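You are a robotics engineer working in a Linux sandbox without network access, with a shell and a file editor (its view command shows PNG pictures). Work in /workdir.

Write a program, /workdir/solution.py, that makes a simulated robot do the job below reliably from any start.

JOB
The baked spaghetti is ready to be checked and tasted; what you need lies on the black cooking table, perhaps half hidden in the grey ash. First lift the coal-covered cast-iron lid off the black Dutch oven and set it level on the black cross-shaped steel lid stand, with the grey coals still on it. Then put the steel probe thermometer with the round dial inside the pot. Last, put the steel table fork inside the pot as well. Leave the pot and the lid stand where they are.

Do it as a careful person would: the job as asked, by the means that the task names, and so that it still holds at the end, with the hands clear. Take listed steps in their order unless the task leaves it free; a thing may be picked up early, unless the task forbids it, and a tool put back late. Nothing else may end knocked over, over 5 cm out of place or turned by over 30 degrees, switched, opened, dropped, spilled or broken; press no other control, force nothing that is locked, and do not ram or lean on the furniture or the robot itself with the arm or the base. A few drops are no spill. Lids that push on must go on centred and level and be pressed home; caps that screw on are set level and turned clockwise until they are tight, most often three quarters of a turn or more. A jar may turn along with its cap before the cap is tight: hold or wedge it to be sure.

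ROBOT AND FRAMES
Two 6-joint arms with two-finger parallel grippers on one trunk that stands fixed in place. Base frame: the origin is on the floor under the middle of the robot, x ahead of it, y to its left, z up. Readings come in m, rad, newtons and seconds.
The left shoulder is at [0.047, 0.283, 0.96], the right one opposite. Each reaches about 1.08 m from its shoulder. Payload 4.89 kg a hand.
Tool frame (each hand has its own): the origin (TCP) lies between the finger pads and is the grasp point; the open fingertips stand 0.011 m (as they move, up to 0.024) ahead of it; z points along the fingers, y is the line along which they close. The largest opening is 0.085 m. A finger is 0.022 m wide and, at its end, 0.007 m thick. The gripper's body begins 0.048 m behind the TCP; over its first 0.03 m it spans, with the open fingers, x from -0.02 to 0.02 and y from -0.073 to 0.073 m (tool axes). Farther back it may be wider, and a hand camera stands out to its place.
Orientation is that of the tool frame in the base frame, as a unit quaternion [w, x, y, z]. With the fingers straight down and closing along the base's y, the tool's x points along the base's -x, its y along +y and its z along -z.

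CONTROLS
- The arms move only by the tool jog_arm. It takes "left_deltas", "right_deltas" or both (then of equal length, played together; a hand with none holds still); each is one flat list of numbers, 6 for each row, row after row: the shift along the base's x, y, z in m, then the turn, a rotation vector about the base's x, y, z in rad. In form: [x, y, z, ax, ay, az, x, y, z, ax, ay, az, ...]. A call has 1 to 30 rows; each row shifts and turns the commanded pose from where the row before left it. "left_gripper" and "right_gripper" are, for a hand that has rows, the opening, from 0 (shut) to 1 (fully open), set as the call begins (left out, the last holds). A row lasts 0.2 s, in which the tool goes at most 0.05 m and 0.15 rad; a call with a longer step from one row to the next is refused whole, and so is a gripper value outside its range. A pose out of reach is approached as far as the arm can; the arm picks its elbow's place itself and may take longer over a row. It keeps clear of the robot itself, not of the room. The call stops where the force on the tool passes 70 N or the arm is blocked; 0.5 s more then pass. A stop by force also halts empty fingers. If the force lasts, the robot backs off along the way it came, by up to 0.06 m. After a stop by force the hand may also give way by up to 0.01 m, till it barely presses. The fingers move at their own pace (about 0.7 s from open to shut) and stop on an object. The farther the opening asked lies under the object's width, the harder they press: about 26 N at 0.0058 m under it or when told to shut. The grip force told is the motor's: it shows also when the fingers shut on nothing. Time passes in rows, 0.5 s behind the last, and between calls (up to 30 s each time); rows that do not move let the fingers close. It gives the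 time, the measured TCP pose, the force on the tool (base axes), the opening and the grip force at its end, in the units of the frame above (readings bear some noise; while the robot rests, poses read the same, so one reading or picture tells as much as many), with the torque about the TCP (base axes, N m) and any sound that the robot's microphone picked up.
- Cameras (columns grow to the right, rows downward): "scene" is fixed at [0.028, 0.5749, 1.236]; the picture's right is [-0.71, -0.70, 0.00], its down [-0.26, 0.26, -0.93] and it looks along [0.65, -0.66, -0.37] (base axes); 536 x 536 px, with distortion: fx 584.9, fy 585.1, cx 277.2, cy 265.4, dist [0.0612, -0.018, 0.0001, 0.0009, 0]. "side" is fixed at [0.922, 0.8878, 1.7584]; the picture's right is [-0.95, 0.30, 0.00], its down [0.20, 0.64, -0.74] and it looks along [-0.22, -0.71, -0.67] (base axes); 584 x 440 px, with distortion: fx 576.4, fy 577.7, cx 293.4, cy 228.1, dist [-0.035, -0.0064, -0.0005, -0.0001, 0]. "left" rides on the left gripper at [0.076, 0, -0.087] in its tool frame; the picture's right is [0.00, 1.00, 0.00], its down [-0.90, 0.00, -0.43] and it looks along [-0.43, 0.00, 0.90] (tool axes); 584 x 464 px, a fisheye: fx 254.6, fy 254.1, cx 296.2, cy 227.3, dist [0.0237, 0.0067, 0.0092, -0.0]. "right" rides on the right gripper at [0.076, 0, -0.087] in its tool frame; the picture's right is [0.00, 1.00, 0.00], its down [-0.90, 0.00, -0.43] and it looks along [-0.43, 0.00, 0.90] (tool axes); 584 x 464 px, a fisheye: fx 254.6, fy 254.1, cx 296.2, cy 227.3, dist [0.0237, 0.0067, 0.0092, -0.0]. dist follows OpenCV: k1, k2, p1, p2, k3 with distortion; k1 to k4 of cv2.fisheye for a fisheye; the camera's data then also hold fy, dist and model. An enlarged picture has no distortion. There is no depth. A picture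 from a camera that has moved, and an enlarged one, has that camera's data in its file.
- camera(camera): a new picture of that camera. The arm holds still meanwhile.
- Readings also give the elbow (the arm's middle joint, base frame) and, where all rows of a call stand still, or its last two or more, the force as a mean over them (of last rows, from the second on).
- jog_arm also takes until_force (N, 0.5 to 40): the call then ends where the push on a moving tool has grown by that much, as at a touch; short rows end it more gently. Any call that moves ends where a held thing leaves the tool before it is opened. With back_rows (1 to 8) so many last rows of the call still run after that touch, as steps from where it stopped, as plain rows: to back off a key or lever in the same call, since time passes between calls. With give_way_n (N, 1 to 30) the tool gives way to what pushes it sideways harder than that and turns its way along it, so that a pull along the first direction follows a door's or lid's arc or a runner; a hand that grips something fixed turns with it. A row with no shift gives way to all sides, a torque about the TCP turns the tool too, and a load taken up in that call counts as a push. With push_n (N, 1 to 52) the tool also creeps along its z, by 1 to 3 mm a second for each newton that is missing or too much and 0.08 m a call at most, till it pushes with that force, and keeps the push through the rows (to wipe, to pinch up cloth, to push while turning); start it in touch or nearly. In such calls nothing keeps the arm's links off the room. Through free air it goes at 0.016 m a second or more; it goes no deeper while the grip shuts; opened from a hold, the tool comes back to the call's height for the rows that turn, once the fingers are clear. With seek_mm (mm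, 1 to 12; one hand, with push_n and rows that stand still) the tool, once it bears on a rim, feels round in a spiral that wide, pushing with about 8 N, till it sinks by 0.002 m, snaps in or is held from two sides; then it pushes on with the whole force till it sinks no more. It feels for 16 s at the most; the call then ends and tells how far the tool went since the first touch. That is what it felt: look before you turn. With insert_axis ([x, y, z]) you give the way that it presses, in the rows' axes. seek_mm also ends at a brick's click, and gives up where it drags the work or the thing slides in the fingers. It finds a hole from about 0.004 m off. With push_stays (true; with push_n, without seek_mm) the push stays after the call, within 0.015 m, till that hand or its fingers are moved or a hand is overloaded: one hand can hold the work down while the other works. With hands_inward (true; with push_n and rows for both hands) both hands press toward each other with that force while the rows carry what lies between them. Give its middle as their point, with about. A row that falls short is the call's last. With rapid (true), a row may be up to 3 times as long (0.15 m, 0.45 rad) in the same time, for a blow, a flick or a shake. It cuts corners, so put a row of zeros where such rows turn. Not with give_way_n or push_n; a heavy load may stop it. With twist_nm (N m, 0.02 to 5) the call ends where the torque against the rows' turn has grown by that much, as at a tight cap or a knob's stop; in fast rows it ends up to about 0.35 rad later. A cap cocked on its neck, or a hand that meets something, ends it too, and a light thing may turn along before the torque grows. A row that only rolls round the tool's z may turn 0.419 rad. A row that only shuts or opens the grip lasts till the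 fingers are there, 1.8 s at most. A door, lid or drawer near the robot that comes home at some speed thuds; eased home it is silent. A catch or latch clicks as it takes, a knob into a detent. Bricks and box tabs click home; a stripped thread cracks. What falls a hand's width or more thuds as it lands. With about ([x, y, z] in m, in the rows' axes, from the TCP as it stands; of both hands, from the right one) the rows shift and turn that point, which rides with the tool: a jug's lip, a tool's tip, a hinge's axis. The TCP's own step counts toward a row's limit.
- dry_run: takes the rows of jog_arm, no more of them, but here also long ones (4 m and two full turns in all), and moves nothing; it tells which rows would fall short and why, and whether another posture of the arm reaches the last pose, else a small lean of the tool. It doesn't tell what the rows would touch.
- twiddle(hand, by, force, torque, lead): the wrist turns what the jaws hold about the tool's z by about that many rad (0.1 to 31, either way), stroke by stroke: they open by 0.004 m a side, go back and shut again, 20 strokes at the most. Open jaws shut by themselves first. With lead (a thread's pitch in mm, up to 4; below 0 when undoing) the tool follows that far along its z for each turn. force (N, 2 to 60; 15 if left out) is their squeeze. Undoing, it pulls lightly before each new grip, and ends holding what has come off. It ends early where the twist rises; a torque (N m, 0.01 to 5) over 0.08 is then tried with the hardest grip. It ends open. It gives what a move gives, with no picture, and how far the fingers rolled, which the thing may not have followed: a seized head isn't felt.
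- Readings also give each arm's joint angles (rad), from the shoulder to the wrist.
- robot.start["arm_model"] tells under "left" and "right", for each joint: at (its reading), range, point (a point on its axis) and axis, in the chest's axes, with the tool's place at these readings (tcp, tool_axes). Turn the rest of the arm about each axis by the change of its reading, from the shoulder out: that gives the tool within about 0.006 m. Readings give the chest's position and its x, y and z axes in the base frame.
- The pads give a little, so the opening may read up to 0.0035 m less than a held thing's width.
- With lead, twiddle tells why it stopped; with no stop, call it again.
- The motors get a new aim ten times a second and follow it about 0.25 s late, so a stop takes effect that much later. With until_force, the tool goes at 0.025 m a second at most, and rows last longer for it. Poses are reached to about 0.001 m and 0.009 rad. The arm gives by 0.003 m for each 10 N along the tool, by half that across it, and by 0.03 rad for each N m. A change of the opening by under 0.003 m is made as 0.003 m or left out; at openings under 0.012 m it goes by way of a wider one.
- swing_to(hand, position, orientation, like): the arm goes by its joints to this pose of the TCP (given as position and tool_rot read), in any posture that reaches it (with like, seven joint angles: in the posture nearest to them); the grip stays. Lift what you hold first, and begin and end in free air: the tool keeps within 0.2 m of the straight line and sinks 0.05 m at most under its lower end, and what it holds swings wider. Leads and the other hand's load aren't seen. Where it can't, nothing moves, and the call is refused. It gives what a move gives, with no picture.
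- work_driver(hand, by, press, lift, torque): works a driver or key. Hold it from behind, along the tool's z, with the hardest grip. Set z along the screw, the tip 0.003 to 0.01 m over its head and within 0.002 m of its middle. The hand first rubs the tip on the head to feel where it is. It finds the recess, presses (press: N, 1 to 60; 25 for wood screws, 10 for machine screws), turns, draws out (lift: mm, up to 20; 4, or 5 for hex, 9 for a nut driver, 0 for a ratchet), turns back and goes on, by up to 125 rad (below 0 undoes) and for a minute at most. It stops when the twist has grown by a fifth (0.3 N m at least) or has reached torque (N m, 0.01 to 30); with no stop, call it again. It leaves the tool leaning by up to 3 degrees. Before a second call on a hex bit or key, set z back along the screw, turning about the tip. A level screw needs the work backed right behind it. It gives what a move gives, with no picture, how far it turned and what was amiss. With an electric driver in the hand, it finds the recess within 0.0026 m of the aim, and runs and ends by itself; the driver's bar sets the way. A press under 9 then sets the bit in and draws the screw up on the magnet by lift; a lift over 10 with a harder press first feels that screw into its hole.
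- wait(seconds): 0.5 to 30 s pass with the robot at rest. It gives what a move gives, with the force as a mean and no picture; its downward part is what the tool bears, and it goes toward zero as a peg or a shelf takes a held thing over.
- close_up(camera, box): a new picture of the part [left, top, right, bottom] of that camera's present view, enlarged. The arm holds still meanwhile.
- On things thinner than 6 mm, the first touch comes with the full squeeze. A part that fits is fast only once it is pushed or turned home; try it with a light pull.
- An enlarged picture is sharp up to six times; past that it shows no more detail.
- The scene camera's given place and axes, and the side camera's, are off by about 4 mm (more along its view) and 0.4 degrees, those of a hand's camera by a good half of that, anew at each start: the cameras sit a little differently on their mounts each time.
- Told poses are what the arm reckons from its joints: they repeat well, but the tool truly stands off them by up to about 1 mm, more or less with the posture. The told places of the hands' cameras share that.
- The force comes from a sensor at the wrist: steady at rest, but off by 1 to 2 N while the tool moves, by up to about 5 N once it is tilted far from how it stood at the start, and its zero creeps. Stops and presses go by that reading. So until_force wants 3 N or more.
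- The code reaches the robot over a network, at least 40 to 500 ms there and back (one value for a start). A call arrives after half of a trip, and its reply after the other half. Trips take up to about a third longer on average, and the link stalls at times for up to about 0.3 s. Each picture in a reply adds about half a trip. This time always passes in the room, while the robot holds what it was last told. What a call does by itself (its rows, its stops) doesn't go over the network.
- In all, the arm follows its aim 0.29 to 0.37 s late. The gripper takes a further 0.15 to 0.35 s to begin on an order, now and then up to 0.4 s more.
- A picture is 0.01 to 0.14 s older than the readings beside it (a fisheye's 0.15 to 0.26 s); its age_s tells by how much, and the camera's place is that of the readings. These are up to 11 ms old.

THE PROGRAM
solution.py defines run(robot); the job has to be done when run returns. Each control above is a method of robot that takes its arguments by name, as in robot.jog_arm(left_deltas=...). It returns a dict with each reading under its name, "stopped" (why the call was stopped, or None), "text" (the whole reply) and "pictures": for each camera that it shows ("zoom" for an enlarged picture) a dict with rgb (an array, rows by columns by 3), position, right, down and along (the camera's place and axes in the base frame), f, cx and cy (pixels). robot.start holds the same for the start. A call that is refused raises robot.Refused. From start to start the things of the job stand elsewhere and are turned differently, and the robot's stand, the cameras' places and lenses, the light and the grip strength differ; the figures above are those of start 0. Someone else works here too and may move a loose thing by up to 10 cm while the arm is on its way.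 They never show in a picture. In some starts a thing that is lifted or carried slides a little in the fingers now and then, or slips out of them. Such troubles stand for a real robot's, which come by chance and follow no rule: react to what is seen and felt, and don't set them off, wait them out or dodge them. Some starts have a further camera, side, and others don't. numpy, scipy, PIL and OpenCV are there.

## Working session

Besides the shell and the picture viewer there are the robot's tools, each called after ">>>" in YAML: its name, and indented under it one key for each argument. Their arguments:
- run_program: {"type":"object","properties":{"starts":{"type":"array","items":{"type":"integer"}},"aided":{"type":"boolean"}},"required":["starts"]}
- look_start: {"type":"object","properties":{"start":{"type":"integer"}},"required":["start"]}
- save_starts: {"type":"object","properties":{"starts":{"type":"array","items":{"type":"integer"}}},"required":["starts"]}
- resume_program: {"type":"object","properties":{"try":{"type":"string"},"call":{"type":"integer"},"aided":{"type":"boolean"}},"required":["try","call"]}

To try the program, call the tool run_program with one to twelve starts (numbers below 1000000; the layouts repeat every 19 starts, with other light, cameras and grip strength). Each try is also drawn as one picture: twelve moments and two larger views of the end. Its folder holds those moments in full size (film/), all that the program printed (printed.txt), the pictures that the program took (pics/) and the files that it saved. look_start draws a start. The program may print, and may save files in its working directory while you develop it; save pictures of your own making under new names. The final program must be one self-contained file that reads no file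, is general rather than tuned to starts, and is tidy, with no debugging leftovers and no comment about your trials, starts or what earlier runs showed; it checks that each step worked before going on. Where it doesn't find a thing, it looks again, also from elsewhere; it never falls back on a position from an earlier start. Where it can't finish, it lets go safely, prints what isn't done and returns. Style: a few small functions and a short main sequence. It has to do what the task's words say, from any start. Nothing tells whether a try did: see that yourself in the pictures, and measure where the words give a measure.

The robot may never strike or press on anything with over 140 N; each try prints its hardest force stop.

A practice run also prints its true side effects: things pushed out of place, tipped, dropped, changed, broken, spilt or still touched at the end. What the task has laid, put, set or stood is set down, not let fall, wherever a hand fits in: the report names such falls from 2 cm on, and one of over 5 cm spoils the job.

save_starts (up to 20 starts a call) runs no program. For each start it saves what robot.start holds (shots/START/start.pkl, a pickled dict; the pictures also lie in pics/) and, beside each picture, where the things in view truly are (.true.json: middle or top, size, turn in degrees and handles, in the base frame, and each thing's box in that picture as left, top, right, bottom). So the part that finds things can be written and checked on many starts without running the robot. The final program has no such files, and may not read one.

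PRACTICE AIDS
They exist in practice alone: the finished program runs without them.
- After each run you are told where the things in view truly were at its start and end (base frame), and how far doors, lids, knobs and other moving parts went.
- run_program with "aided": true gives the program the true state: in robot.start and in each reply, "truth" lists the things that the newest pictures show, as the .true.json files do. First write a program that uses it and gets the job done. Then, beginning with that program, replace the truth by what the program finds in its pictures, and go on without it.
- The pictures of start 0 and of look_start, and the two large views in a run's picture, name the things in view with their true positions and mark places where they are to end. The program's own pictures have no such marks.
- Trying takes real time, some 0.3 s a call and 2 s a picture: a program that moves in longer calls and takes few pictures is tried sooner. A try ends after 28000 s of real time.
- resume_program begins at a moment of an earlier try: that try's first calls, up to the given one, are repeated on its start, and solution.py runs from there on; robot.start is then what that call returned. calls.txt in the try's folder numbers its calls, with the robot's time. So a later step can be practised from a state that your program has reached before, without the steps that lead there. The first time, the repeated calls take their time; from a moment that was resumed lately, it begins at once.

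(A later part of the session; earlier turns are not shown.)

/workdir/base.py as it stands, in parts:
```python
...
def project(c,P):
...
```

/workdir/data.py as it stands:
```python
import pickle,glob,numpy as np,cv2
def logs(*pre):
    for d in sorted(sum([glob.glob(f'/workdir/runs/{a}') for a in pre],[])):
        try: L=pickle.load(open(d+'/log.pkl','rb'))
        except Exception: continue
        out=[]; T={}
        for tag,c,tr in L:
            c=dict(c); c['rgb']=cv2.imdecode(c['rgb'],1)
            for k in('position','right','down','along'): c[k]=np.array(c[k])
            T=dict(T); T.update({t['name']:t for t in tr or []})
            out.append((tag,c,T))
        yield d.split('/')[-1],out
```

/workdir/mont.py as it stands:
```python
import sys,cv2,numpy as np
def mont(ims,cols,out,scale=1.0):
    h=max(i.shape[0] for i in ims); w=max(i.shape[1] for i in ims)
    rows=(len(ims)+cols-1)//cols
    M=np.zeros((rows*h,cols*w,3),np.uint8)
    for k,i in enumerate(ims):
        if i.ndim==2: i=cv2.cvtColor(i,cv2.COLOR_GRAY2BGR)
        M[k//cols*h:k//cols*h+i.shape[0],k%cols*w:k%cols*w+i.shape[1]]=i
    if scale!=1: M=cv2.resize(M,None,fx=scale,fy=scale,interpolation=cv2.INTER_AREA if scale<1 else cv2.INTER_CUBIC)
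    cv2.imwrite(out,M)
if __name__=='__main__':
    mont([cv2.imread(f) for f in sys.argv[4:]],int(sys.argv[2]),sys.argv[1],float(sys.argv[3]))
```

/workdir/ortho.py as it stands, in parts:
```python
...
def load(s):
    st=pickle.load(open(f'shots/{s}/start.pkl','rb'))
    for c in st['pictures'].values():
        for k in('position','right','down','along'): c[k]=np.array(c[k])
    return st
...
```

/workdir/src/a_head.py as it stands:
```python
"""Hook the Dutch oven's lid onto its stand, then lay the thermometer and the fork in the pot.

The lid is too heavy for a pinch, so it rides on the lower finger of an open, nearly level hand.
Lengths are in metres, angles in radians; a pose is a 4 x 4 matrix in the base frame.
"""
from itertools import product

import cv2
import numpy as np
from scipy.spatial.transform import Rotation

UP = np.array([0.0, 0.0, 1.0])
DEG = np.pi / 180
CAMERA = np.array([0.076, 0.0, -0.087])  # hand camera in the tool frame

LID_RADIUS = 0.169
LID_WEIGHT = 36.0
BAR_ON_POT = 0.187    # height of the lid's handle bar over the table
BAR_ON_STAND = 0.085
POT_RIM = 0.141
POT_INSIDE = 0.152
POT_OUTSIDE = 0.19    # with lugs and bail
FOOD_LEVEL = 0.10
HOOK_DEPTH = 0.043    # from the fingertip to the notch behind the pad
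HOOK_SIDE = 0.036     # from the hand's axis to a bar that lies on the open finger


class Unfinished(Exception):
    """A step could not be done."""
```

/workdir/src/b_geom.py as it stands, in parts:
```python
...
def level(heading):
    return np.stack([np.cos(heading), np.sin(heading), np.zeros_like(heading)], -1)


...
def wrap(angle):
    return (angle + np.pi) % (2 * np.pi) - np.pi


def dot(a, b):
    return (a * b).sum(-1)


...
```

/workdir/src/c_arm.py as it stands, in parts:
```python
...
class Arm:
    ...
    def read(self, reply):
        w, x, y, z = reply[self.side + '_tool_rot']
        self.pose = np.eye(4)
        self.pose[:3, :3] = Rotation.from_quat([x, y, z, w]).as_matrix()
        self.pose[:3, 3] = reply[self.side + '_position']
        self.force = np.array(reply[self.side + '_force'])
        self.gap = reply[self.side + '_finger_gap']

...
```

View /workdir/v/a.png

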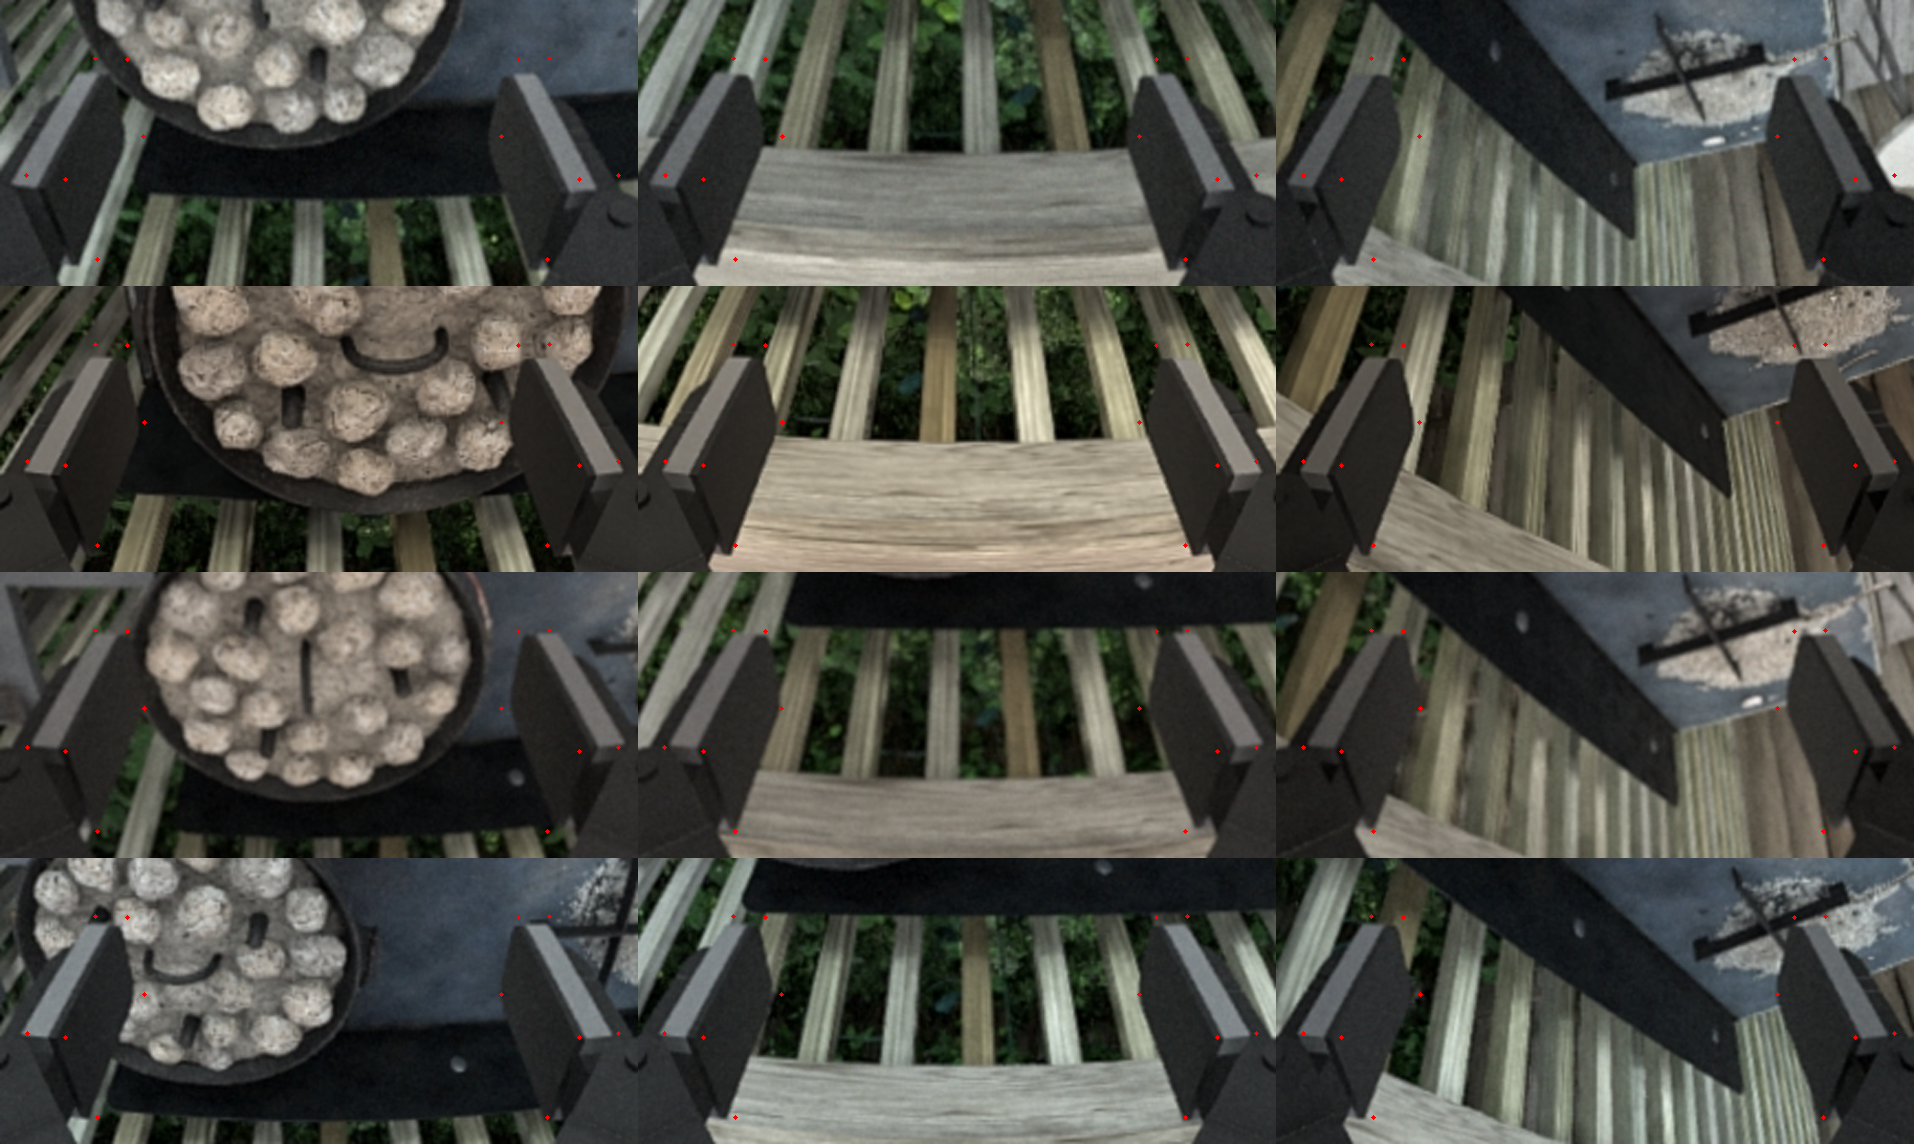

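```bash
cd /workdir && cat > src/b2_see.py <<'E'


# ---------------------------------------------------------------- seeing

class View:
    """An enlarged (distortion-free) picture that tells the brightness at points of the room."""

    def __init__(self, picture, shift=0.0):
        self.place = picture['position'] + shift
        lens = np.array([[picture['f'], 0, picture['cx']], [0, picture['f'], picture['cy']], [0, 0, 1]])
        self.matrix = lens @ [picture['right'], picture['down'], picture['along']]
        self.grey = picture['rgb'].mean(2, dtype=np.float32) + 8
        self.hidden = np.zeros_like(self.grey)

    def hide(self, top, radius, height):
        """Leave out what an upright cylinder covers."""
        ring = top + radius * level(np.arange(0, 360, 10) * DEG)
        seen = (np.vstack([ring, ring - height * UP]) - self.place) @ self.matrix.T
        seen = seen[seen[:, 2] > 0.02]
        if len(seen):
            cv2.fillConvexPoly(self.hidden, cv2.convexHull((seen[:, :2] / seen[:, 2:]).astype(np.int32)), np.nan)

    def sampler(self, centre, blur):
        sigma = blur * np.linalg.det(self.matrix) ** 0.5 / np.linalg.norm(centre - self.place)
        image = np.log(cv2.GaussianBlur(self.grey, (0, 0), max(sigma, 0.5))) + self.hidden

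        def brightness(places, offsets):
            u, v, w = np.float32(self.matrix @ offsets.T)[:, :, None] + np.float32(self.matrix @ (places - self.place).T)[:, None]
            return cv2.remap(image, u / w, v / w, cv2.INTER_LINEAR, borderValue=np.nan)
        return brightness


def rim(centres, radii, spokes, gap):
    """Points just inside and just outside the surface of ellipsoids."""
    normals = unit(spokes / radii)
    edge = centres + radii * spokes
    return np.stack([edge - np.minimum(gap, dot(radii * spokes, normals))[:, None] * normals, edge + gap * normals])


def rod(line, radii, ray, gap):
    spokes = unit(np.cross(np.gradient(line, axis=0) / radii, ray / radii))
    return np.hstack([rim(line, radii, spokes, gap), rim(line, radii, -spokes, gap)])


def blob(centre, radii, ray, gap, count):
    across = np.linalg.svd([ray / radii])[2][1:]
    return rim(centre, np.array(radii), level(np.arange(count) * 2 * np.pi / count)[:, :2] @ across, gap)


# An outline gives pairs of points, the first lighter than the second, as seen along a ray.

def fingers_outline(ray, gap):
    """The light side faces of the open pads, in the tool frame."""
    edges = [([0.011, side * 0.0425, z], [0.7, side * 0.7, 0]) for side in (1, -1) for z in np.linspace(-0.022, 0.007, 6)]
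    edges += [([0.011, side * y, -0.0265], [0.4, 0, 0.9]) for side in (1, -1) for y in (0.044, 0.046, 0.048)]
    points, normals = np.array(edges).transpose(1, 0, 2)
    return np.stack([points + gap * normals, points - gap * normals])


def ash_outline(ray, gap):
    """The light ash inside the lid's dark rim."""
    spokes = level(np.arange(0, 360, 12) * DEG)
    return np.stack([0.135 * spokes - 0.033 * UP, 0.162 * spokes - 0.022 * UP])


def handle_outline(ray, gap):
    """The lid's dark arch and its three legs."""
    angles = np.linspace(20, 160, 13) * DEG
    arch = np.stack([0.036 * np.sign(np.cos(angles)) * np.abs(np.cos(angles)) ** 0.8, 0 * angles, 0.042 * (np.sin(angles) ** 0.8 - 1)], 1)
    legs = [blob(0.085 * level(angle * DEG) - 0.012 * UP, (0.007, 0.007, 0.013), ray, gap, 6) for angle in (90, 210, 330)]
    return np.hstack([rod(arch, 0.0055, ray, gap)] + legs)[::-1]


def stand_outline(ray, gap):
    steps = np.array([-0.11, -0.085, -0.06, -0.03, 0.03, 0.06, 0.085, 0.11])
    return np.hstack([rod(np.outer(steps, axis) + 0.025 * UP, np.array([0.002, 0.002, 0.012]), ray, gap) for axis in np.eye(3)[:2]])[::-1]


def thermometer_outline(ray, gap):
    """The dial stands on its edge at the origin; the stem slopes down to the table."""
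    slope = Rotation.from_euler('y', 11 * DEG).as_matrix()
    ray = ray @ slope
    stem = np.linspace([0.025, 0, 0], [0.128, 0, 0], 9)
    tip = np.array([[[0.129, 0, 0]], [[0.133 + 2 * gap, 0, 0]]]).repeat(2, 1)
    return np.hstack([rod(stem, 0.0016, ray, gap), tip, blob(0, (0.006, 0.028, 0.027), ray, 2 * gap, 10)]) @ slope.T + 0.026 * UP


def cutlery_handle(lengths, widths, ray, gap):
    """A flat handle that ends at the origin."""
    steps = np.arange(0.005, lengths[-1], 0.011)
    radii = np.outer(np.interp(steps, lengths, widths), [1, 1, 0.2])
    end = np.array([[[gap, 0, 0]], [[-gap, 0, 0]]]).repeat(3, 1)
    return np.hstack([rod(np.outer(steps, [1, 0, 0]), radii, ray, gap), end]) + 0.006 * UP


def fork_outline(ray, gap):
    tines = [rod(np.array([[0.179, y, 0.014], [0.189, y, 0.018]]), 0.0012, ray, min(gap, 0.002)) for y in (-0.01, -0.0033, 0.0033, 0.01)]
    return np.hstack([cutlery_handle((0.04, 0.11, 0.135), (0.0052, 0.0025, 0.011), ray, gap)] + tines)


def spoon_outline(ray, gap):
    return np.hstack([cutlery_handle((0.02, 0.09), (0.0046, 0.002), ray, gap), blob([0.118, 0, 0.005], (0.023, 0.014, 0.002), ray, gap, 12)])


def best_fits(views, outline, places, headings, gap):
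    """For each heading the best place, as (score, place, heading); 0 is chance and 1 a perfect fit."""
    centre = places.mean(0)
    samplers = [view.sampler(centre, gap / 2) for view in views]
    for heading in headings:
        spin = Rotation.from_euler('z', heading).as_matrix()
        contrast = []
        for view, brightness in zip(views, samplers):
            light, dark = outline(unit(centre - view.place) @ spin, gap) @ spin.T
            contrast.append(brightness(places, light) - brightness(places, dark))
        contrast = np.vstack(contrast)
        seen = np.isfinite(contrast)
        score = np.tanh(4 * np.where(seen, contrast, 0)).sum(0) / np.maximum(seen.sum(0), 0.4 * len(seen))
        yield score.max(), places[score.argmax()], heading


def spread(centre, reach, step):
    return centre + step * np.arange(-round(reach / step), round(reach / step) + 1)


def grid(centre, reach, step):
    return np.stack(np.meshgrid(*(spread(c, r, step) for c, r in zip(centre, reach))), -1).reshape(-1, 3)


def fit(views, outline, centre, reach, heading=0.0, swing=np.pi, step=0.004, finest=0.001, tries=6):
    """Search a box of places and a range of headings, coarsely first; the best fits, best first."""
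    patches = np.array_split(grid(centre, reach, step), 1 + np.prod(np.array(reach) * 2 / step + 1) // 5000)
    fits = [found for patch in patches for found in best_fits(views, outline, patch, spread(heading, swing, 20 * step), step)]
    fits = sorted(fits, key=lambda found: -found[0])[:tries]
    while step > finest:
        step /= 2
        fits = [max(best_fits(views, outline, grid(place, np.minimum(reach, 4 * step), step), spread(turn, min(swing, 40 * step), 20 * step), max(step, 0.0015)), key=lambda found: found[0]) for _, place, turn in fits]
    return sorted(fits, key=lambda found: -found[0])
E
cat >> src/b_geom.py <<'E'


def unit(vector):
    return vector / np.linalg.norm(vector, axis=-1, keepdims=True)
E
cat > see.py <<'E'
exec(open('/workdir/src/a_head.py').read()+open('/workdir/src/b_geom.py').read()+open('/workdir/src/b2_see.py').read())
from data import logs
import time
np.set_printoptions(precision=3, suppress=True, linewidth=200)
def told(T,name):
    if name=='lid': t=T['dutch oven lid']; return np.array(t['handles'][0]),t['yaw']*DEG
    if name=='stand': t=T['lid stand top']; return np.array([*t['top'][:2],0.7]),(t['yaw']+45)*DEG
    if name=='thermometer': t=T['probe thermometer']; h=t['yaw']*DEG; return np.array([*t['centre'][:2],0.7])-0.063*level(h),h
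    if name=='fork': t=T['fork']; h=t['yaw']*DEG; return np.array([*t['centre'][:2],0.7])-0.0975*level(h),h
E
cat > t3.py <<'E'
from see import *
for n,L in logs('021_start1','021_start8','021_start10','021_start3'):
    S=[(c,T) for tag,c,T in L if tag=='survey']; T=S[-1][1]; views=[View(c) for c,_ in S]
    print(n)
    for name,o,z,sw,step in(('lid',ash_outline,0.887,0,0.008),('stand',stand_outline,.7,np.pi/4,0.004),('thermometer',thermometer_outline,.7,np.pi,0.004),('fork',fork_outline,.7,np.pi,0.004),('fork',spoon_outline,.7,np.pi,0.004)):
        t=time.time(); F=fit(views,o,[0.75,0,z],(0.4,0.55,0),0,sw,step,tries=16); p,h=told(T,name)
        far=[f for f in F if np.linalg.norm(f[1]-F[0][1])>0.03]
        print('  ',o.__name__,'%.1fs %.2f'%(time.time()-t,F[0][0]),((F[0][1]-p)*1000).round(),'%.0f'%(wrap(F[0][2]-h)/DEG),'| next',['%.2f'%f[0]+str(f[1][:2]-p[:2]) for f in far[:1]])
E
python3 t3.py
```

```text
021_start1
   ash_outline 0.0s 1.00 [-1. -4.  0.] 177 | next ['0.53[0.45  0.537]']
   stand_outline 0.8s 0.65 [0. 0. 0.] 88 | next ['0.53[0.019 0.289]']
   thermometer_outline 2.3s 0.77 [ 1. -2.  0.] -1 | next ['0.74[-0.013  0.208]']
   fork_outline 5.0s 0.95 [ 1. -2.  0.] 0 | next ['0.54[-0.011  0.153]']
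   spoon_outline 2.5s 0.80 [148. 190.   0.] 2 | next ['0.64[0.286 0.246]']
021_start10
   ash_outline 0.0s 0.89 [  0. -10.  -5.] 90 | next ['0.61[-0.139  0.384]']
   stand_outline 0.8s 0.71 [-511. -447.    0.] 90 | next ['0.63[-0.234 -0.655]']
   thermometer_outline 2.4s 0.70 [115. 444.   0.] -96 | next ['0.64[ 0.113 -0.481]']
   fork_outline 3.7s 0.60 [  32. -700.    0.] 1 | next ['0.57[-0.119  0.15 ]']
   spoon_outline 2.6s 0.77 [149. 186.   0.] 2 | next ['0.68[0.039 0.238]']
021_start3
   ash_outline 0.0s 1.00 [ 4. -1. -2.] -94 | next ['0.56[0.405 0.651]']
   stand_outline 0.9s 0.61 [-220. -650.    0.] 89 | next ['0.55[-0.002 -0.004]']
   thermometer_outline 2.6s 0.68 [-132. -358.    0.] -4 | next ['0.68[ 0.222 -0.477]']
   fork_outline 3.9s 0.63 [  83. -699.    0.] 0 | next ['0.56[ 0.183 -0.7  ]']
   spoon_outline 2.3s 0.82 [148. 189.   0.] 0 | next ['0.70[ 0.132 -0.701]']
021_start8
   ash_outline 0.0s 0.99 [2. 5. 0.] 10 | next ['0.58[-0.076  0.535]']
   stand_outline 0.8s 0.62 [-309.  418.    0.] -7 | next ['0.57[-0.31   0.509]']
   thermometer_outline 2.6s 0.64 [ 45. 459.   0.] 92 | next ['0.62[0.111 0.459]']
   fork_outline 3.9s 0.59 [-3.  1.  0.] 0 | next ['0.55[-0.12   0.202]']
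   spoon_outline 2.3s 0.60 [ 158. -490.    0.] -111 | next ['0.57[0.34  0.249]']
```

```bash
cd /workdir && python3 - <<'E'
s=open('src/b2_see.py').read()
a=s.index('def rod(')
s=s[:a]+'''def rod(line, radii, ray, gap):
    """The two flanks of a rod."""
    spokes = unit(np.cross(np.gradient(line, axis=0) / radii, ray / radii))
    return [rim(line, radii, spokes, gap), rim(line, radii, -spokes, gap)]


def blob(centre, radii, ray, gap, count):
    across = np.linalg.svd([ray / radii])[2][1:]
    return rim(centre, np.array(radii), level(np.arange(count) * 2 * np.pi / count)[:, :2] @ across, gap)


def dark(parts):
    return [part[::-1] for part in parts]


# An outline is a list of parts; a part holds pairs of points, the first lighter than the second.

def fingers_outline(ray, gap):
    """The light side faces of the open pads, in the tool frame."""
    parts = []
    for side in (1, -1):
        mirror = np.array([1, side, 1])
        for edge, normal in (([0.011, 0.0425, -0.022], [0.011, 0.0425, 0.007]), [0.7, 0.7, 0]), (([0.011, 0.044, -0.0265], [0.011, 0.048, -0.0265]), [0.4, 0, 0.9]):
            parts.append(mirror * (np.linspace(*edge, 6) + gap * np.multiply.outer([[1], [-1]], normal)))
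    return parts


def ash_outline(ray, gap):
    """The light ash inside the lid's dark rim."""
    spokes = level(np.arange(0, 360, 10) * DEG)
    return np.split(np.stack([0.135 * spokes - 0.033 * UP, 0.162 * spokes - 0.022 * UP]), 6, 1)


def handle_outline(ray, gap):
    """The lid's dark arch and its three legs."""
    angles = np.linspace(20, 160, 13) * DEG
    arch = np.stack([0.036 * np.sign(np.cos(angles)) * np.abs(np.cos(angles)) ** 0.8, 0 * angles, 0.042 * (np.sin(angles) ** 0.8 - 1)], 1)
    legs = [blob(0.085 * level(angle * DEG) - 0.012 * UP, (0.007, 0.007, 0.013), ray, gap, 6) for angle in (90, 210, 330)]
    return dark(2 * rod(arch, 0.0055, ray, gap) + legs)


def stand_outline(ray, gap):
    arms = [np.outer(np.linspace(0.03, 0.11, 5), level(angle * DEG)) + 0.025 * UP for angle in (0, 90, 180, 270)]
    return dark([flank for arm in arms for flank in rod(arm, np.array([0.002, 0.002, 0.012]), ray, gap)])


def thermometer_outline(ray, gap):
    """The dial stands on its edge at the origin; the stem slopes down to the table."""
    slope = Rotation.from_euler('y', 11 * DEG).as_matrix()
    ray = ray @ slope
    stem = np.linspace([0.025, 0, 0], [0.128, 0, 0], 8)
    tip = np.array([[[0.128, 0, 0]], [[0.135 + 2 * gap, 0, 0]]])
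    clear = np.hstack(rod(stem[::2], 0.0016, ray, 0.008))
    dial = np.split(blob(0, (0.006, 0.028, 0.027), ray, 0.004, 12), 3, 1)
    return [part @ slope.T + 0.026 * UP for part in rod(stem, 0.0016, ray, gap) + [clear, tip] + dial]


def cutlery_handle(lengths, widths, ray, gap):
    """A flat handle that ends at the origin."""
    steps = np.linspace(0.005, lengths[-1], 12)
    flanks = rod(np.outer(steps, [1, 0, 0]) + 0.006 * UP, np.outer(np.interp(steps, lengths, widths), [1, 1, 0.2]), ray, gap)
    end = np.array([[[gap, 0, 0.006]], [[-gap, 0, 0.006]]])
    return [half for flank in flanks for half in np.split(flank, 2, 1)] + [end]


def fork_outline(ray, gap):
    tines = [np.hstack(rod(np.array([[0.179, y, 0.014], [0.189, y, 0.018]]), 0.0012, ray, min(gap, 0.002))) for y in (-0.01, -0.0033, 0.0033, 0.01)]
    return cutlery_handle((0.04, 0.11, 0.135), (0.0052, 0.0025, 0.011), ray, gap) + [np.hstack(tines[:2]), np.hstack(tines[2:])]


def spoon_outline(ray, gap):
    return cutlery_handle((0.02, 0.09), (0.0046, 0.002), ray, gap) + np.split(blob([0.118, 0, 0.005], (0.023, 0.014, 0.002), ray, gap, 12), 2, 1)


def best_fits(views, outline, places, headings, gap):
    """For each heading the best place, as (score, place, heading); 0 is chance and 1 a perfect fit."""
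    centre = places.mean(0)
    samplers = [view.sampler(centre, gap / 2) for view in views]
    for heading in headings:
        spin = Rotation.from_euler('z', heading).as_matrix()
        total = seen = 0
        for view, brightness in zip(views, samplers):
            parts = outline(unit(centre - view.place) @ spin, gap)
            sizes = [part.shape[1] for part in parts]
            shares = np.float32(np.eye(len(parts)) / sizes).repeat(sizes, 1)
            light, shade = np.hstack(parts) @ spin.T
            contrast = np.tanh(SHARP * (brightness(places, light) - brightness(places, shade)))
            total, seen = total + shares @ np.nan_to_num(contrast), seen + shares @ np.isfinite(contrast)
        score = 1 - np.sqrt(np.mean((1 - (total + 0.05) / (seen + 0.2)) ** 2, 0))
        yield score.max(), places[score.argmax()], heading
SHARP=4

'''+s[s.index('\ndef spread('):]
open('src/b2_see.py','w').write(s)
E
cat > t3.py <<'E'
from see import *
import see,sys
see.SHARP=float(sys.argv[1])
for n,L in logs('019*','020_start2','020_start6','021_*'):
    S=[(c,T) for tag,c,T in L if tag=='survey']; T=S[-1][1]; views=[View(c) for c,_ in S]
    print(n[4:].ljust(8),end='')
    for name,o,z,sw,step in(('lid',ash_outline,0.887,0,0.008),('stand',stand_outline,.7,np.pi/4,0.004),('thermometer',thermometer_outline,.7,np.pi,0.004),('fork',fork_outline,.7,np.pi,0.004)):
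        t=time.time(); F=fit(views,o,[0.75,0,z],(0.4,0.55,0),0,sw,step,tries=16); p,h=told(T,name)
        good=[f for f in F if np.linalg.norm(f[1]-p)<0.015]; bad=[f for f in F if np.linalg.norm(f[1]-p)>0.03]
        print('|',name[:4],'%.2f'%good[0][0] if good else 'MISS(%.2f)'%fit(views,o,p,(0.008,0.008,0),h,0.05,0.002)[0][0],'%.2f'%bad[0][0]+str(bad[0][1][:2].round(2)) if bad else '-',end=' ')
        if name=='lid':
            for v in views: v.hide(F[0][1]-0.02*UP,0.19,0.15)
    print()
E
python3 t3.py 4 > /tmp/o1 & python3 t3.py 2 > /tmp/o2; wait; cat /tmp/o1; echo; cat /tmp/o2
```

```text
start0  | lid 0.90 0.49[0.68 0.22] | stan 0.58 0.40[ 0.56 -0.49] | ther MISS(0.28) 0.59[ 0.74 -0.48] | fork 0.43 0.49[ 0.94 -0.51] 
start2  | lid 0.89 0.51[0.77 0.26] | stan 0.56 0.46[ 0.6  -0.44] | ther MISS(0.42) 0.62[0.64 0.26] | fork 0.50 0.51[ 0.65 -0.45] 
start6  | lid 0.88 0.50[0.77 0.22] | stan 0.66 0.47[ 0.53 -0.49] | ther 0.50 0.55[0.64 0.2 ] | fork MISS(0.41) 0.45[1.04 0.45] 
start1  | lid 0.89 0.46[0.64 0.43] | stan 0.52 0.42[0.74 0.55] | ther MISS(0.45) 0.56[0.61 0.3 ] | fork MISS(0.77) 0.45[0.45 0.46] 
start10 | lid 0.80 0.57[0.8  0.24] | stan 0.55 0.47[ 0.68 -0.4 ] | ther MISS(0.36) 0.58[ 0.7  -0.39] | fork 0.62 0.48[ 0.7 -0.4] 
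start11 | lid 0.88 0.47[1.12 0.28] | stan 0.62 0.37[ 0.69 -0.5 ] | ther MISS(0.44) 0.56[0.48 0.2 ] | fork 0.55 0.49[ 0.54 -0.5 ] 
start3  | lid 0.89 0.49[0.53 0.27] | stan 0.51 0.39[ 0.74 -0.52] | ther MISS(0.40) 0.49[ 1.04 -0.14] | fork MISS(0.43) 0.55[ 0.51 -0.55] 
start4  | lid 0.89 0.50[0.76 0.33] | stan 0.47 0.45[ 0.6 -0.5] | ther 0.50 0.56[ 0.65 -0.48] | fork MISS(0.35) 0.57[ 0.65 -0.5 ] 
start5  | lid 0.89 0.55[0.73 0.2 ] | stan 0.54 0.46[ 0.58 -0.44] | ther MISS(0.33) 0.52[0.86 0.49] | fork MISS(0.43) 0.44[ 0.59 -0.44] 
start7  | lid 0.87 0.57[0.72 0.16] | stan 0.68 0.43[ 0.58 -0.34] | ther 0.46 0.52[0.5 0.2] | fork 0.51 0.46[0.5  0.41] 
start8  | lid 0.87 0.51[0.82 0.09] | stan 0.36 0.43[ 0.69 -0.47] | ther 0.50 0.56[0.83 0.35] | fork 0.53 0.46[ 0.7  -0.29] 

start0  | lid 0.86 0.43[0.7  0.23] | stan 0.42 0.33[ 0.56 -0.49] | ther MISS(0.25) 0.50[ 0.92 -0.5 ] | fork 0.37 0.43[ 0.94 -0.51] 
start2  | lid 0.85 0.51[0.76 0.36] | stan 0.45 0.41[ 0.6  -0.44] | ther MISS(0.39) 0.49[0.64 0.26] | fork 0.44 0.45[ 0.65 -0.45] 
start6  | lid 0.86 0.44[0.76 0.17] | stan 0.47 0.41[ 0.53 -0.49] | ther 0.41 0.45[0.36 0.48] | fork MISS(0.35) 0.38[0.76 0.4 ] 
start1  | lid 0.85 0.41[ 0.37 -0.04] | stan 0.41 0.35[0.74 0.55] | ther MISS(0.45) 0.46[0.47 0.3 ] | fork 0.67 0.38[0.46 0.46] 
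start10 | lid 0.75 0.46[0.8  0.24] | stan 0.41 0.39[ 0.69 -0.4 ] | ther MISS(0.33) 0.46[ 0.7  -0.39] | fork 0.50 0.39[ 0.7  -0.39] 
start11 | lid 0.86 0.43[1.12 0.28] | stan 0.45 0.32[ 0.68 -0.49] | ther MISS(0.43) 0.44[0.48 0.2 ] | fork MISS(0.43) 0.40[ 0.55 -0.5 ] 
start3  | lid 0.87 0.42[0.53 0.27] | stan 0.36 0.36[ 0.74 -0.49] | ther 0.38 0.44[ 0.76 -0.55] | fork MISS(0.38) 0.49[ 0.5  -0.55] 
start4  | lid 0.85 0.43[0.76 0.33] | stan 0.37 0.40[0.6  0.46] | ther 0.44 0.50[ 0.36 -0.07] | fork MISS(0.27) 0.53[ 0.64 -0.5 ] 
start5  | lid 0.87 0.45[0.73 0.2 ] | stan 0.38 0.39[ 0.58 -0.44] | ther MISS(0.31) 0.42[0.86 0.49] | fork MISS(0.36) 0.41[ 0.59 -0.44] 
start7  | lid 0.85 0.47[0.72 0.16] | stan 0.52 0.41[ 0.58 -0.35] | ther 0.46 0.43[0.6 0.2] | fork 0.40 0.39[0.71 0.39] 
start8  | lid 0.85 0.43[0.82 0.09] | stan 0.24 0.38[0.62 0.36] | ther 0.45 0.46[0.83 0.35] | fork 0.42 0.36[ 0.7  -0.49] 
```

```bash
cd /workdir && cat >> see.py <<'E'
import base
def pinhole(c,f=500,size=(640,300),cx=320,cy=-10):
    u,v=np.meshgrid(np.arange(size[0]),np.arange(size[1]))
    P=c['position']+((u-cx)/f)[...,None]*c['right']+((v-cy)/f)[...,None]*c['down']+c['along']
    uv=base.project(c,P.reshape(-1,3)).astype(np.float32).reshape(size[1],size[0],2)
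    return dict(position=c['position'],right=c['right'],down=c['down'],along=c['along'],f=f,cx=cx,cy=cy,rgb=cv2.remap(np.ascontiguousarray(c['rgb']),uv[...,0],uv[...,1],cv2.INTER_CUBIC))
def tool_axes(c):
    z=0.9020*c['along']-0.4317*c['down']; y=c['right']; return np.stack([np.cross(y,z),y,z],1)
def in_tool(c):
    A=tool_axes(c); d=dict(c); d['position']=CAMERA
    for k in('right','down','along'): d[k]=c[k]@A
    return d
def calib(c):
    if 'model' in c: c=pinhole(c)
    return fit([View(in_tool(c))],fingers_outline,[0,0,0],(0.008,0.008,0.008),0,0,0.001,0.00025,1)[0]
E
sed -i 's/max(step, 0.0015)), key/min(coarse, max(step, 0.0015))), key/; s/^    patches = np.array_split/    coarse = step\n    patches = np.array_split/' src/b2_see.py
cat > t4.py <<'E'
from see import *
from ortho import load
st=load(0); c=st['pictures']['left']; print(c['position']-st['left_position'],c['along'],c['down'])
E=[]
for n,L in logs('019*','020_start2','020_start6','021_*'):
    W=[c for tag,c,T in L if tag in('start','survey_wide')]
    R=[calib(c) for c in W]
    print(n[4:].ljust(8),*['%.2f'%r[0]+str((r[1]*1000).round(1)) for r in (R[0],R[2],R[1],R[3])]); E+=[r[1] for r in R]
print(np.mean(E,0)*1000,np.std(E,0)*1000)
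E
python3 t4.py
```

```text
[-0.0753  0.0001  0.0871] [ 0.4307  0.0008 -0.9025] [0.9025 0.0006 0.4307]
start0   0.87[ 4.8  0.  -2.3] 0.87[ 5.   0.  -2.3] 0.87[ 0.2  1.5 -2.3] 0.87[ 0.5  1.5 -2. ]
start2   0.87[-1.   0.   3.5] 0.85[-1.  0.  3.] 0.87[ 2.5 -0.2 -4.5] 0.86[ 2.8 -0.2 -4.8]
start6   0.87[ 0.  -1.  -1.2] 0.86[ 0.2 -1.  -1.8] 0.87[-0.8  1.5 -0.8] 0.86[-0.8  1.5 -1.2]
start1   0.86[-1.2 -1.2  1.2] 0.87[-0.8 -1.2  1.8] 0.87[-0.5 -3.5 -1.8] 0.86[ 0.  -3.8 -2.5]
start10  0.87[ 1.5 -2.8 -2. ] 0.87[ 1.8 -2.5 -2.5] 0.87[3.  0.5 1.8] 0.86[3.  0.5 2. ]
start11  0.87[ 0.5 -0.5  3. ] 0.85[ 0.5 -0.5  2.5] 0.85[ 2.5  0.5 -1.2] 0.86[ 2.8  0.8 -1. ]
start3   0.87[ 1.8 -1.8 -1.8] 0.86[ 2.  -1.5 -2. ] 0.87[ 1.2  0.2 -3.8] 0.86[ 1.5  0.2 -4.2]
start4   0.87[ 2.8  0.2 -1.5] 0.86[ 2.8  0.2 -2. ] 0.87[ 4. -2.  1.] 0.86[ 4.  -2.   0.8]
start5   0.86[-0.2 -2.   0. ] 0.85[-0.2 -2.  -0.2] 0.87[ 2.5  1.  -1.8] 0.86[ 2.5  1.  -2. ]
start7   0.87[-1.  -0.5  1.2] 0.86[-0.8 -0.5  0.5] 0.87[ 1.2 -1.2 -2. ] 0.86[ 1.5 -1.2 -2. ]
start8   0.87[ 3.  -0.2  0.5] 0.86[ 3.3 -0.2  0. ] 0.87[ 0.5  0.5 -0.8] 0.86[ 0.8  0.8 -1.5]
[ 1.3295 -0.483  -0.8352] [1.6752 1.2973 1.9964]
```

```bash
cd /workdir && cat >> see.py <<'E'
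def calibrated(L,bias=np.zeros(3)):
    """adds 'shift' to every zoom picture"""
    D={round(c['f'],2):calib(c)[1] for tag,c,T in L if tag=='start'}
    cur=None
    for tag,c,T in L:
        if 'model' in c: cur=D[round(c['f'],2)]
        c['d']=cur; c['shift']=-tool_axes(c)@(cur-bias)
    return L
E
cat > t5.py <<'E'
from see import *
import sys
rows=[]
for n,L in logs('019*','020_start2','020_start6','021_*'):
    L=calibrated(L,np.array([0.0013,0,-0.0008]))
    C=[(c,T) for tag,c,T in L if tag=='lid']; N=[(c,T) for tag,c,T in L if tag=='near lid']
    p,h=told(C[-1][1],'lid'); r=[]
    for k in (0,1):
        views=[View(c,k*c['shift']) for c,_ in C]
        f=fit(views,handle_outline,p+[0.004,-0.003,0.003],(0.012,0.012,0.012),0,np.pi,0.003,0.0005,3)[0]
        g=fit([View(c,k*c['shift']) for c,_ in C+N],handle_outline,f[1],(0.006,0.006,0.006),f[2],0.1,0.001,0.0005,1)[0]
        r+=[f[0],*(f[1]-p)*1000,wrap(f[2]-h)/DEG,g[0],*(g[1]-p)*1000]
    print(n[4:].ljust(8),np.round(r,1),'%.2f %.2f'%(f[0],g[0])); rows.append(r)
print('mean    ',np.mean(rows,0).round(1)); print('std     ',np.std(rows,0).round(1))
E
python3 t5.py; grep -c . /dev/null; python3 -c "
from see import *
for n,L in logs('019*','020_start2','020_start6','021_*'): print(n,[round(c['f'],2) for t,c,T in L if t=='start'],end='')"
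```

```text
start0   [  0.4   5.1   3.4  -6.    0.5   0.4   5.1  -3.6  -7.    0.5   7.4  -3.  -18.    2.7   0.4   7.4  -5.5 -13.5] 0.48 0.39
start2   [  0.5  -2.4   2.6  -9.    6.8   0.4  -4.4   3.1  -7.5   0.5  -0.9   1.5 -12.4   7.3   0.4   1.1   6.  -14.4] 0.50 0.38
start6   [  0.5  -1.6   6.4  -7.1  -0.1   0.5   4.4   6.4  -8.1   0.5  -3.1   0.4  -6.4  -4.7   0.5   1.9   5.9 -10.9] 0.51 0.46
start1   [  0.5   1.7  -5.6  -5.6  -1.8   0.4   3.2  -5.6  -6.6   0.5   1.   -0.8 -15.4   6.    0.4   1.   -0.8 -15.4] 0.52 0.37
start10  [  0.5  -0.5   1.5 -10.9   6.6   0.3  -0.   -1.   -8.9   0.5   1.8  -1.9  -8.6   1.5   0.4  -0.7   1.1  -5.6] 0.47 0.36
start11  [  0.5  -4.2   0.4  -8.6   5.6   0.4  -4.2   0.4  -8.1   0.5  -3.9   0.4  -6.4   5.1   0.4   1.6  -5.6 -10.4] 0.51 0.44
start3   [  0.5   4.7  -1.1 -16.9  -4.6   0.4   3.7  -5.1  -8.9   0.5   4.8  -1.5 -18.   -4.6   0.4   5.8  -1.5 -18.5] 0.52 0.41
start4   [  0.5   0.6  -4.1 -19.5   2.8   0.4   3.1  -5.1 -24.5   0.6   4.4  -4.5 -19.5   2.8   0.4   4.9  -3.5 -19. ] 0.55 0.42
start5   [  0.5   0.6   6.  -14.6  -2.    0.4  -0.4   5.5 -13.1   0.5  -3.9   0.   -6.8  -4.1   0.4  -0.4   5.  -11.3] 0.51 0.42
start7   [  0.5   5.9  -3.4 -14.2  -3.    0.4   5.9  -5.9 -13.7   0.5   5.1  -3.8 -15.    1.8   0.4   4.6  -3.8 -10.5] 0.49 0.40
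start8   [  0.5  -1.2   3.4 -10.1  -3.8   0.4  -1.8   3.9  -9.1   0.5   1.   -1.9 -14.2   4.    0.4  -3.    5.1  -9.2] 0.48 0.43
mean     [  0.5   0.8   0.9 -11.1   0.7   0.4   1.3  -0.6 -10.5   0.5   1.2  -1.4 -12.8   1.6   0.4   2.2   0.2 -12.6]
std      [0.  3.1 3.8 4.4 4.  0.  3.5 4.5 4.9 0.  3.7 1.8 4.8 4.1 0.  3.  4.4 3.8]
0
019_start0 [254.6, 254.6]020_start2 [254.6, 254.6]020_start6 [254.6, 254.6]021_start1 [254.6, 254.6]021_start10 [254.6, 254.6]021_start11 [254.6, 254.6]021_start3 [254.6, 254.6]021_start4 [254.6, 254.6]021_start5 [254.6, 254.6]021_start7 [254.6, 254.6]021_start8 [254.6, 254.6]
```

```bash
cd /workdir && python3 - <<'E'
s=open('see.py').read()
a=s.index('def calibrated')
s=s[:a]+'''def calibrated(L,bias=np.zeros(3),name=None):
    """adds 'shift' to every zoom picture"""
    import json,glob
    D=dict(zip(('left','right'),[calib(c)[1] for tag,c,T in L if tag=='start']))
    F=[(f.split('_')[-1][:-5],np.array(json.load(open(f))['position'])) for f in glob.glob(f'/workdir/runs/{name}/pics/*_left.json')+glob.glob(f'/workdir/runs/{name}/pics/*_right.json')]
    for tag,c,T in L:
        c['side']=c.get('side') or min(F,key=lambda f:np.linalg.norm(f[1]-c['position']))[0]
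        c['d']=D[c['side']]; c['shift']=-tool_axes(c)@(c['d']-bias)
    return L
def overlay(c,outline,p,h,gap=0.0015,shift=0,scale=2):
    v=View(c,shift); spin=Rotation.from_euler('z',h).as_matrix()
    im=cv2.resize(np.ascontiguousarray(c['rgb'][...,::-1]),None,fx=scale,fy=scale,interpolation=cv2.INTER_CUBIC)
    P=np.hstack(outline(unit(p-v.place)@spin,gap))@spin.T+p
    for Q,col in zip(P,((0,255,0),(0,0,255))):
        q=(Q-v.place)@v.matrix.T; q=(q[:,:2]/q[:,2:]+0.5)*scale-0.5
        for x in q: cv2.circle(im,tuple(x.round().astype(int)),2,col,-1)
    return im
'''
open('see.py','w').write(s)
E
python3 - <<'E'
from see import *
from mont import mont
ims=[]
for n,L in logs('021_start1','021_start11'):
    L=calibrated(L,np.array([0.0013,0,-0.0008]),n)
    for tag,c,T in L:
        if tag in('lid','near lid'):
            p,h=told(T,'lid'); ims.append(overlay(c,handle_outline,p,h,shift=c['shift'])[(400 if tag=='lid' else 100):][:640,250:900])
print(T['dutch oven lid'])
mont(ims,3,'v/a.png')
E
```

```text
{'name': 'dutch oven lid', 'centre': [0.761, 0.159, 0.761], 'size': [0.337, 0.337, 0.06], 'yaw': 48.0, 'tilt': 0, 'foot_top_z': [0.731, 0.791], 'handles': [[0.761, 0.159, 0.785]]}
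```

View /workdir/v/a.png

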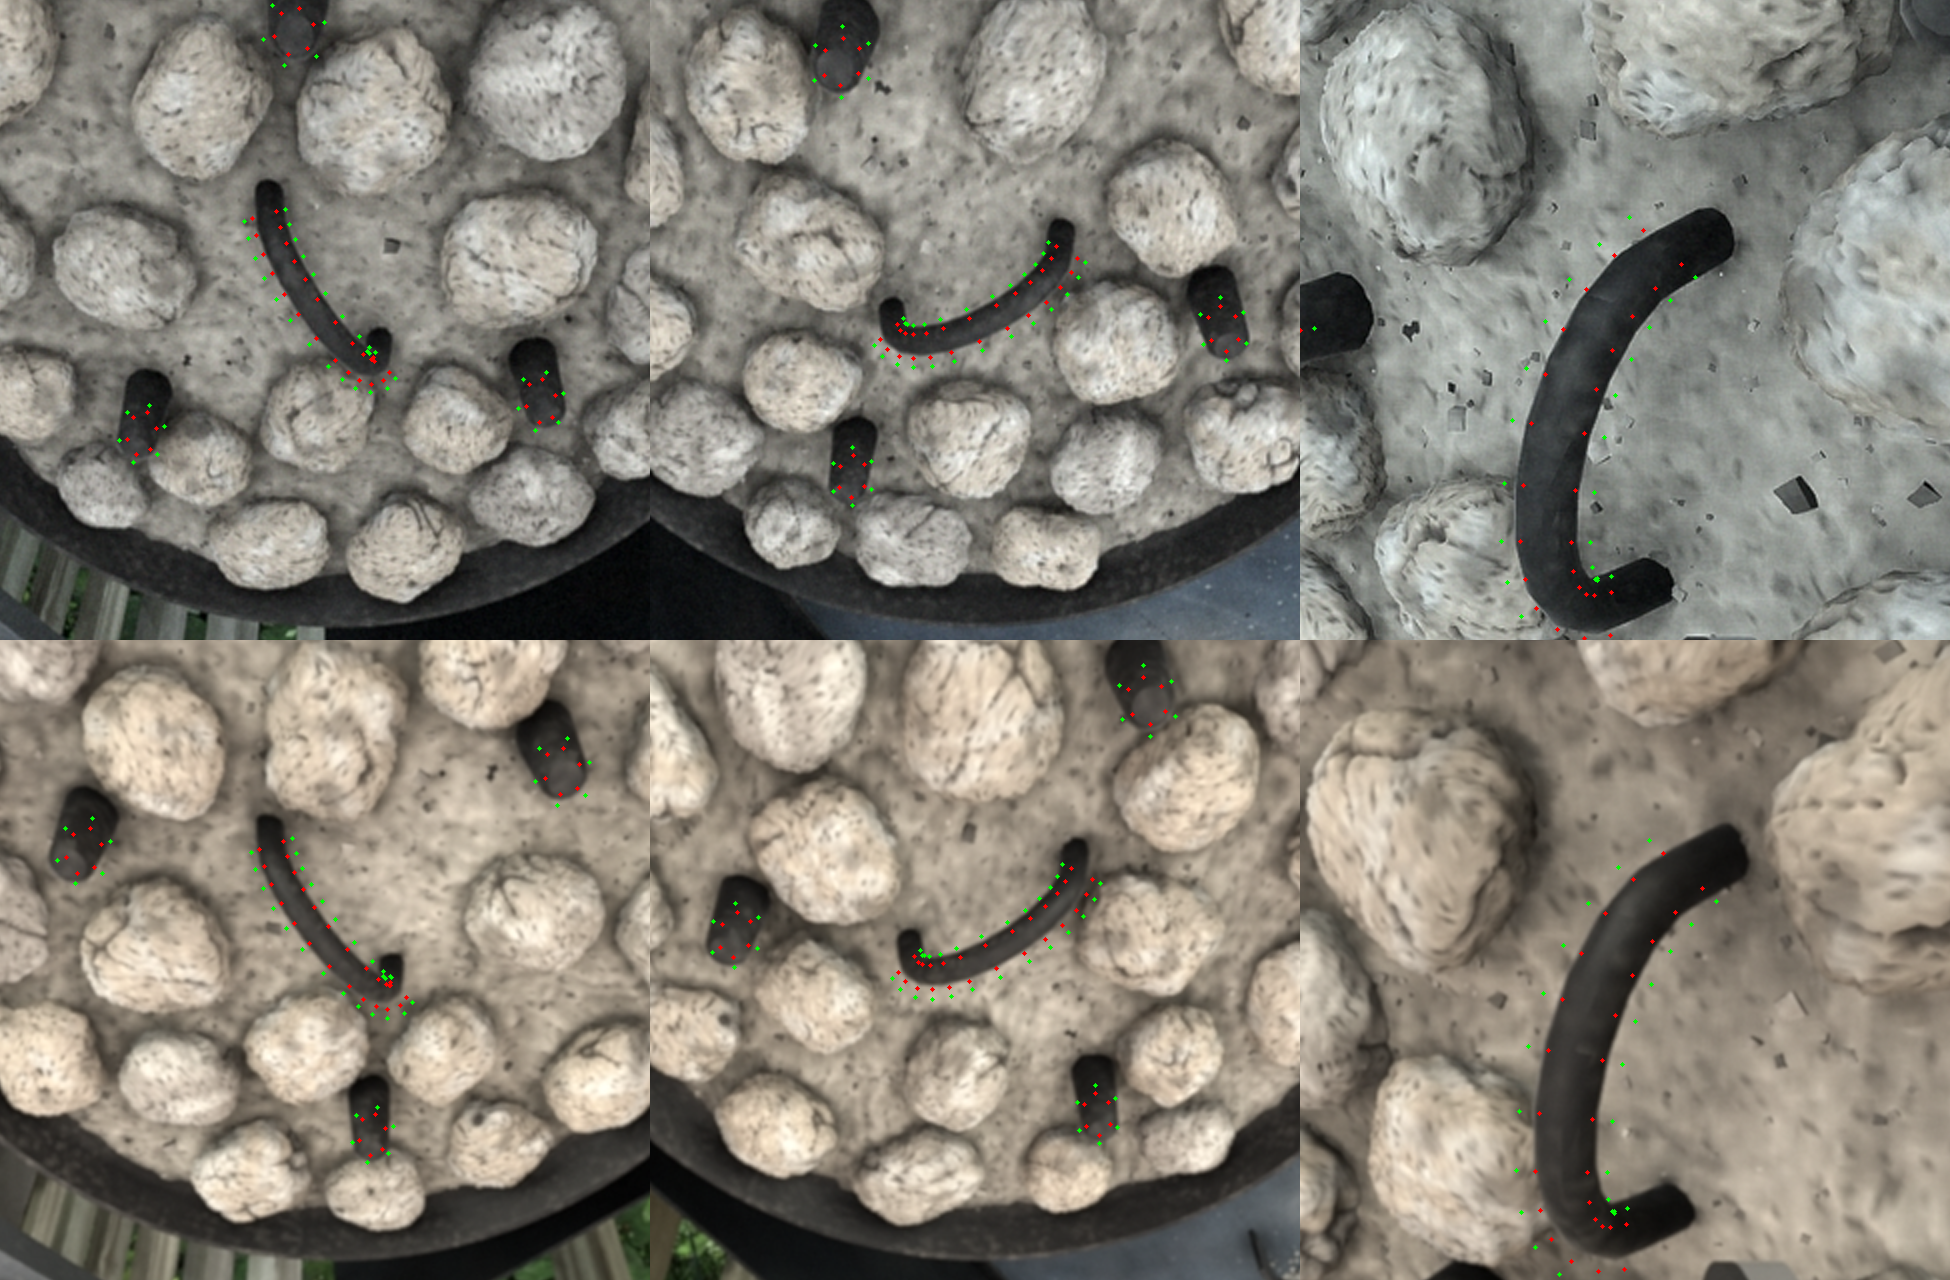

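```bash
cd /workdir && cat > t6.py <<'E'
from see import *
from scipy.optimize import minimize
D=[]
for n,L in logs('019*','020_start2','020_start6','021_start1','021_start11','021_start5','021_start7','021_start8'):
    L=calibrated(L,np.zeros(3),n)
    for tag,c,T in L:
        if tag in('lid','near lid'):
            p,h=told(T,'lid'); v=View(c); D.append((tag,c,v,v.sampler(p,0.0007),p,h,tool_axes(c)))
def make(q):
    a,e,H,r,z0,R,zt,r1,r2=q[:9]
    def o(ray,gap):
        angles = np.linspace(15, 165, 15) * DEG
        arch = np.stack([a * np.sign(np.cos(angles)) * np.abs(np.cos(angles)) ** e, 0 * angles, z0+H * (np.sin(angles) ** e - 1)], 1)
        legs=[np.hstack(rod(R*level(t*DEG)+np.outer([-0.025,-0.015,-0.005],UP),np.array([[r2],[(r1+r2)/2],[r1]])*[1,1,1],ray,gap)) for t in(90,210,330)]
        caps=[R*level(t*DEG)+zt*UP+unit(ray*[1,1,0])*np.array([[[r1*.9-gap]],[[r1*.9+gap]]]) for t in(90,210,330)]
        return dark(2*rod(arch,r,ray,gap)+legs+[np.hstack(caps)])
    return o
def cost(q,gap=0.002):
    q=q*S; o=make(q); tot=0
    for tag,c,v,b,p,h,A in D:
        spin=Rotation.from_euler('z',h).as_matrix(); pp=(p+A@(c['d']-q[9:12]))[None]
        sc=[np.nan_to_num(np.tanh(1.2*(b(pp,P[0]@spin.T)-b(pp,P[1]@spin.T)))).mean() for P in o(unit(pp[0]-v.place)@spin,gap)]
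        tot+=np.mean(sc)
    return -tot/len(D)
S=np.array([.001,.05,.002,.0005,.001,.001,.002,.0005,.0005,.001,.001,.001])
q0=np.array([.034,.9,.04,.005,0,.085,0,.0065,.008,.0013,0,-.0008])/S
print(cost(q0)); r=minimize(cost,q0,method='Powell',options=dict(maxiter=4,xtol=0.05),bounds=[(x-5,x+5) for x in q0]); print(r.fun,(r.x*S).round(4).tolist())
E
time python3 t6.py
```

```text
-0.49775884
-0.56253237 [0.0345, 0.9109, 0.0498, 0.0047, 0.0015, 0.0849, -0.0019, 0.008, 0.009, -0.0, -0.0001, -0.0003]
real	0m9.123s
user	0m10.067s
sys	0m0.220s
```

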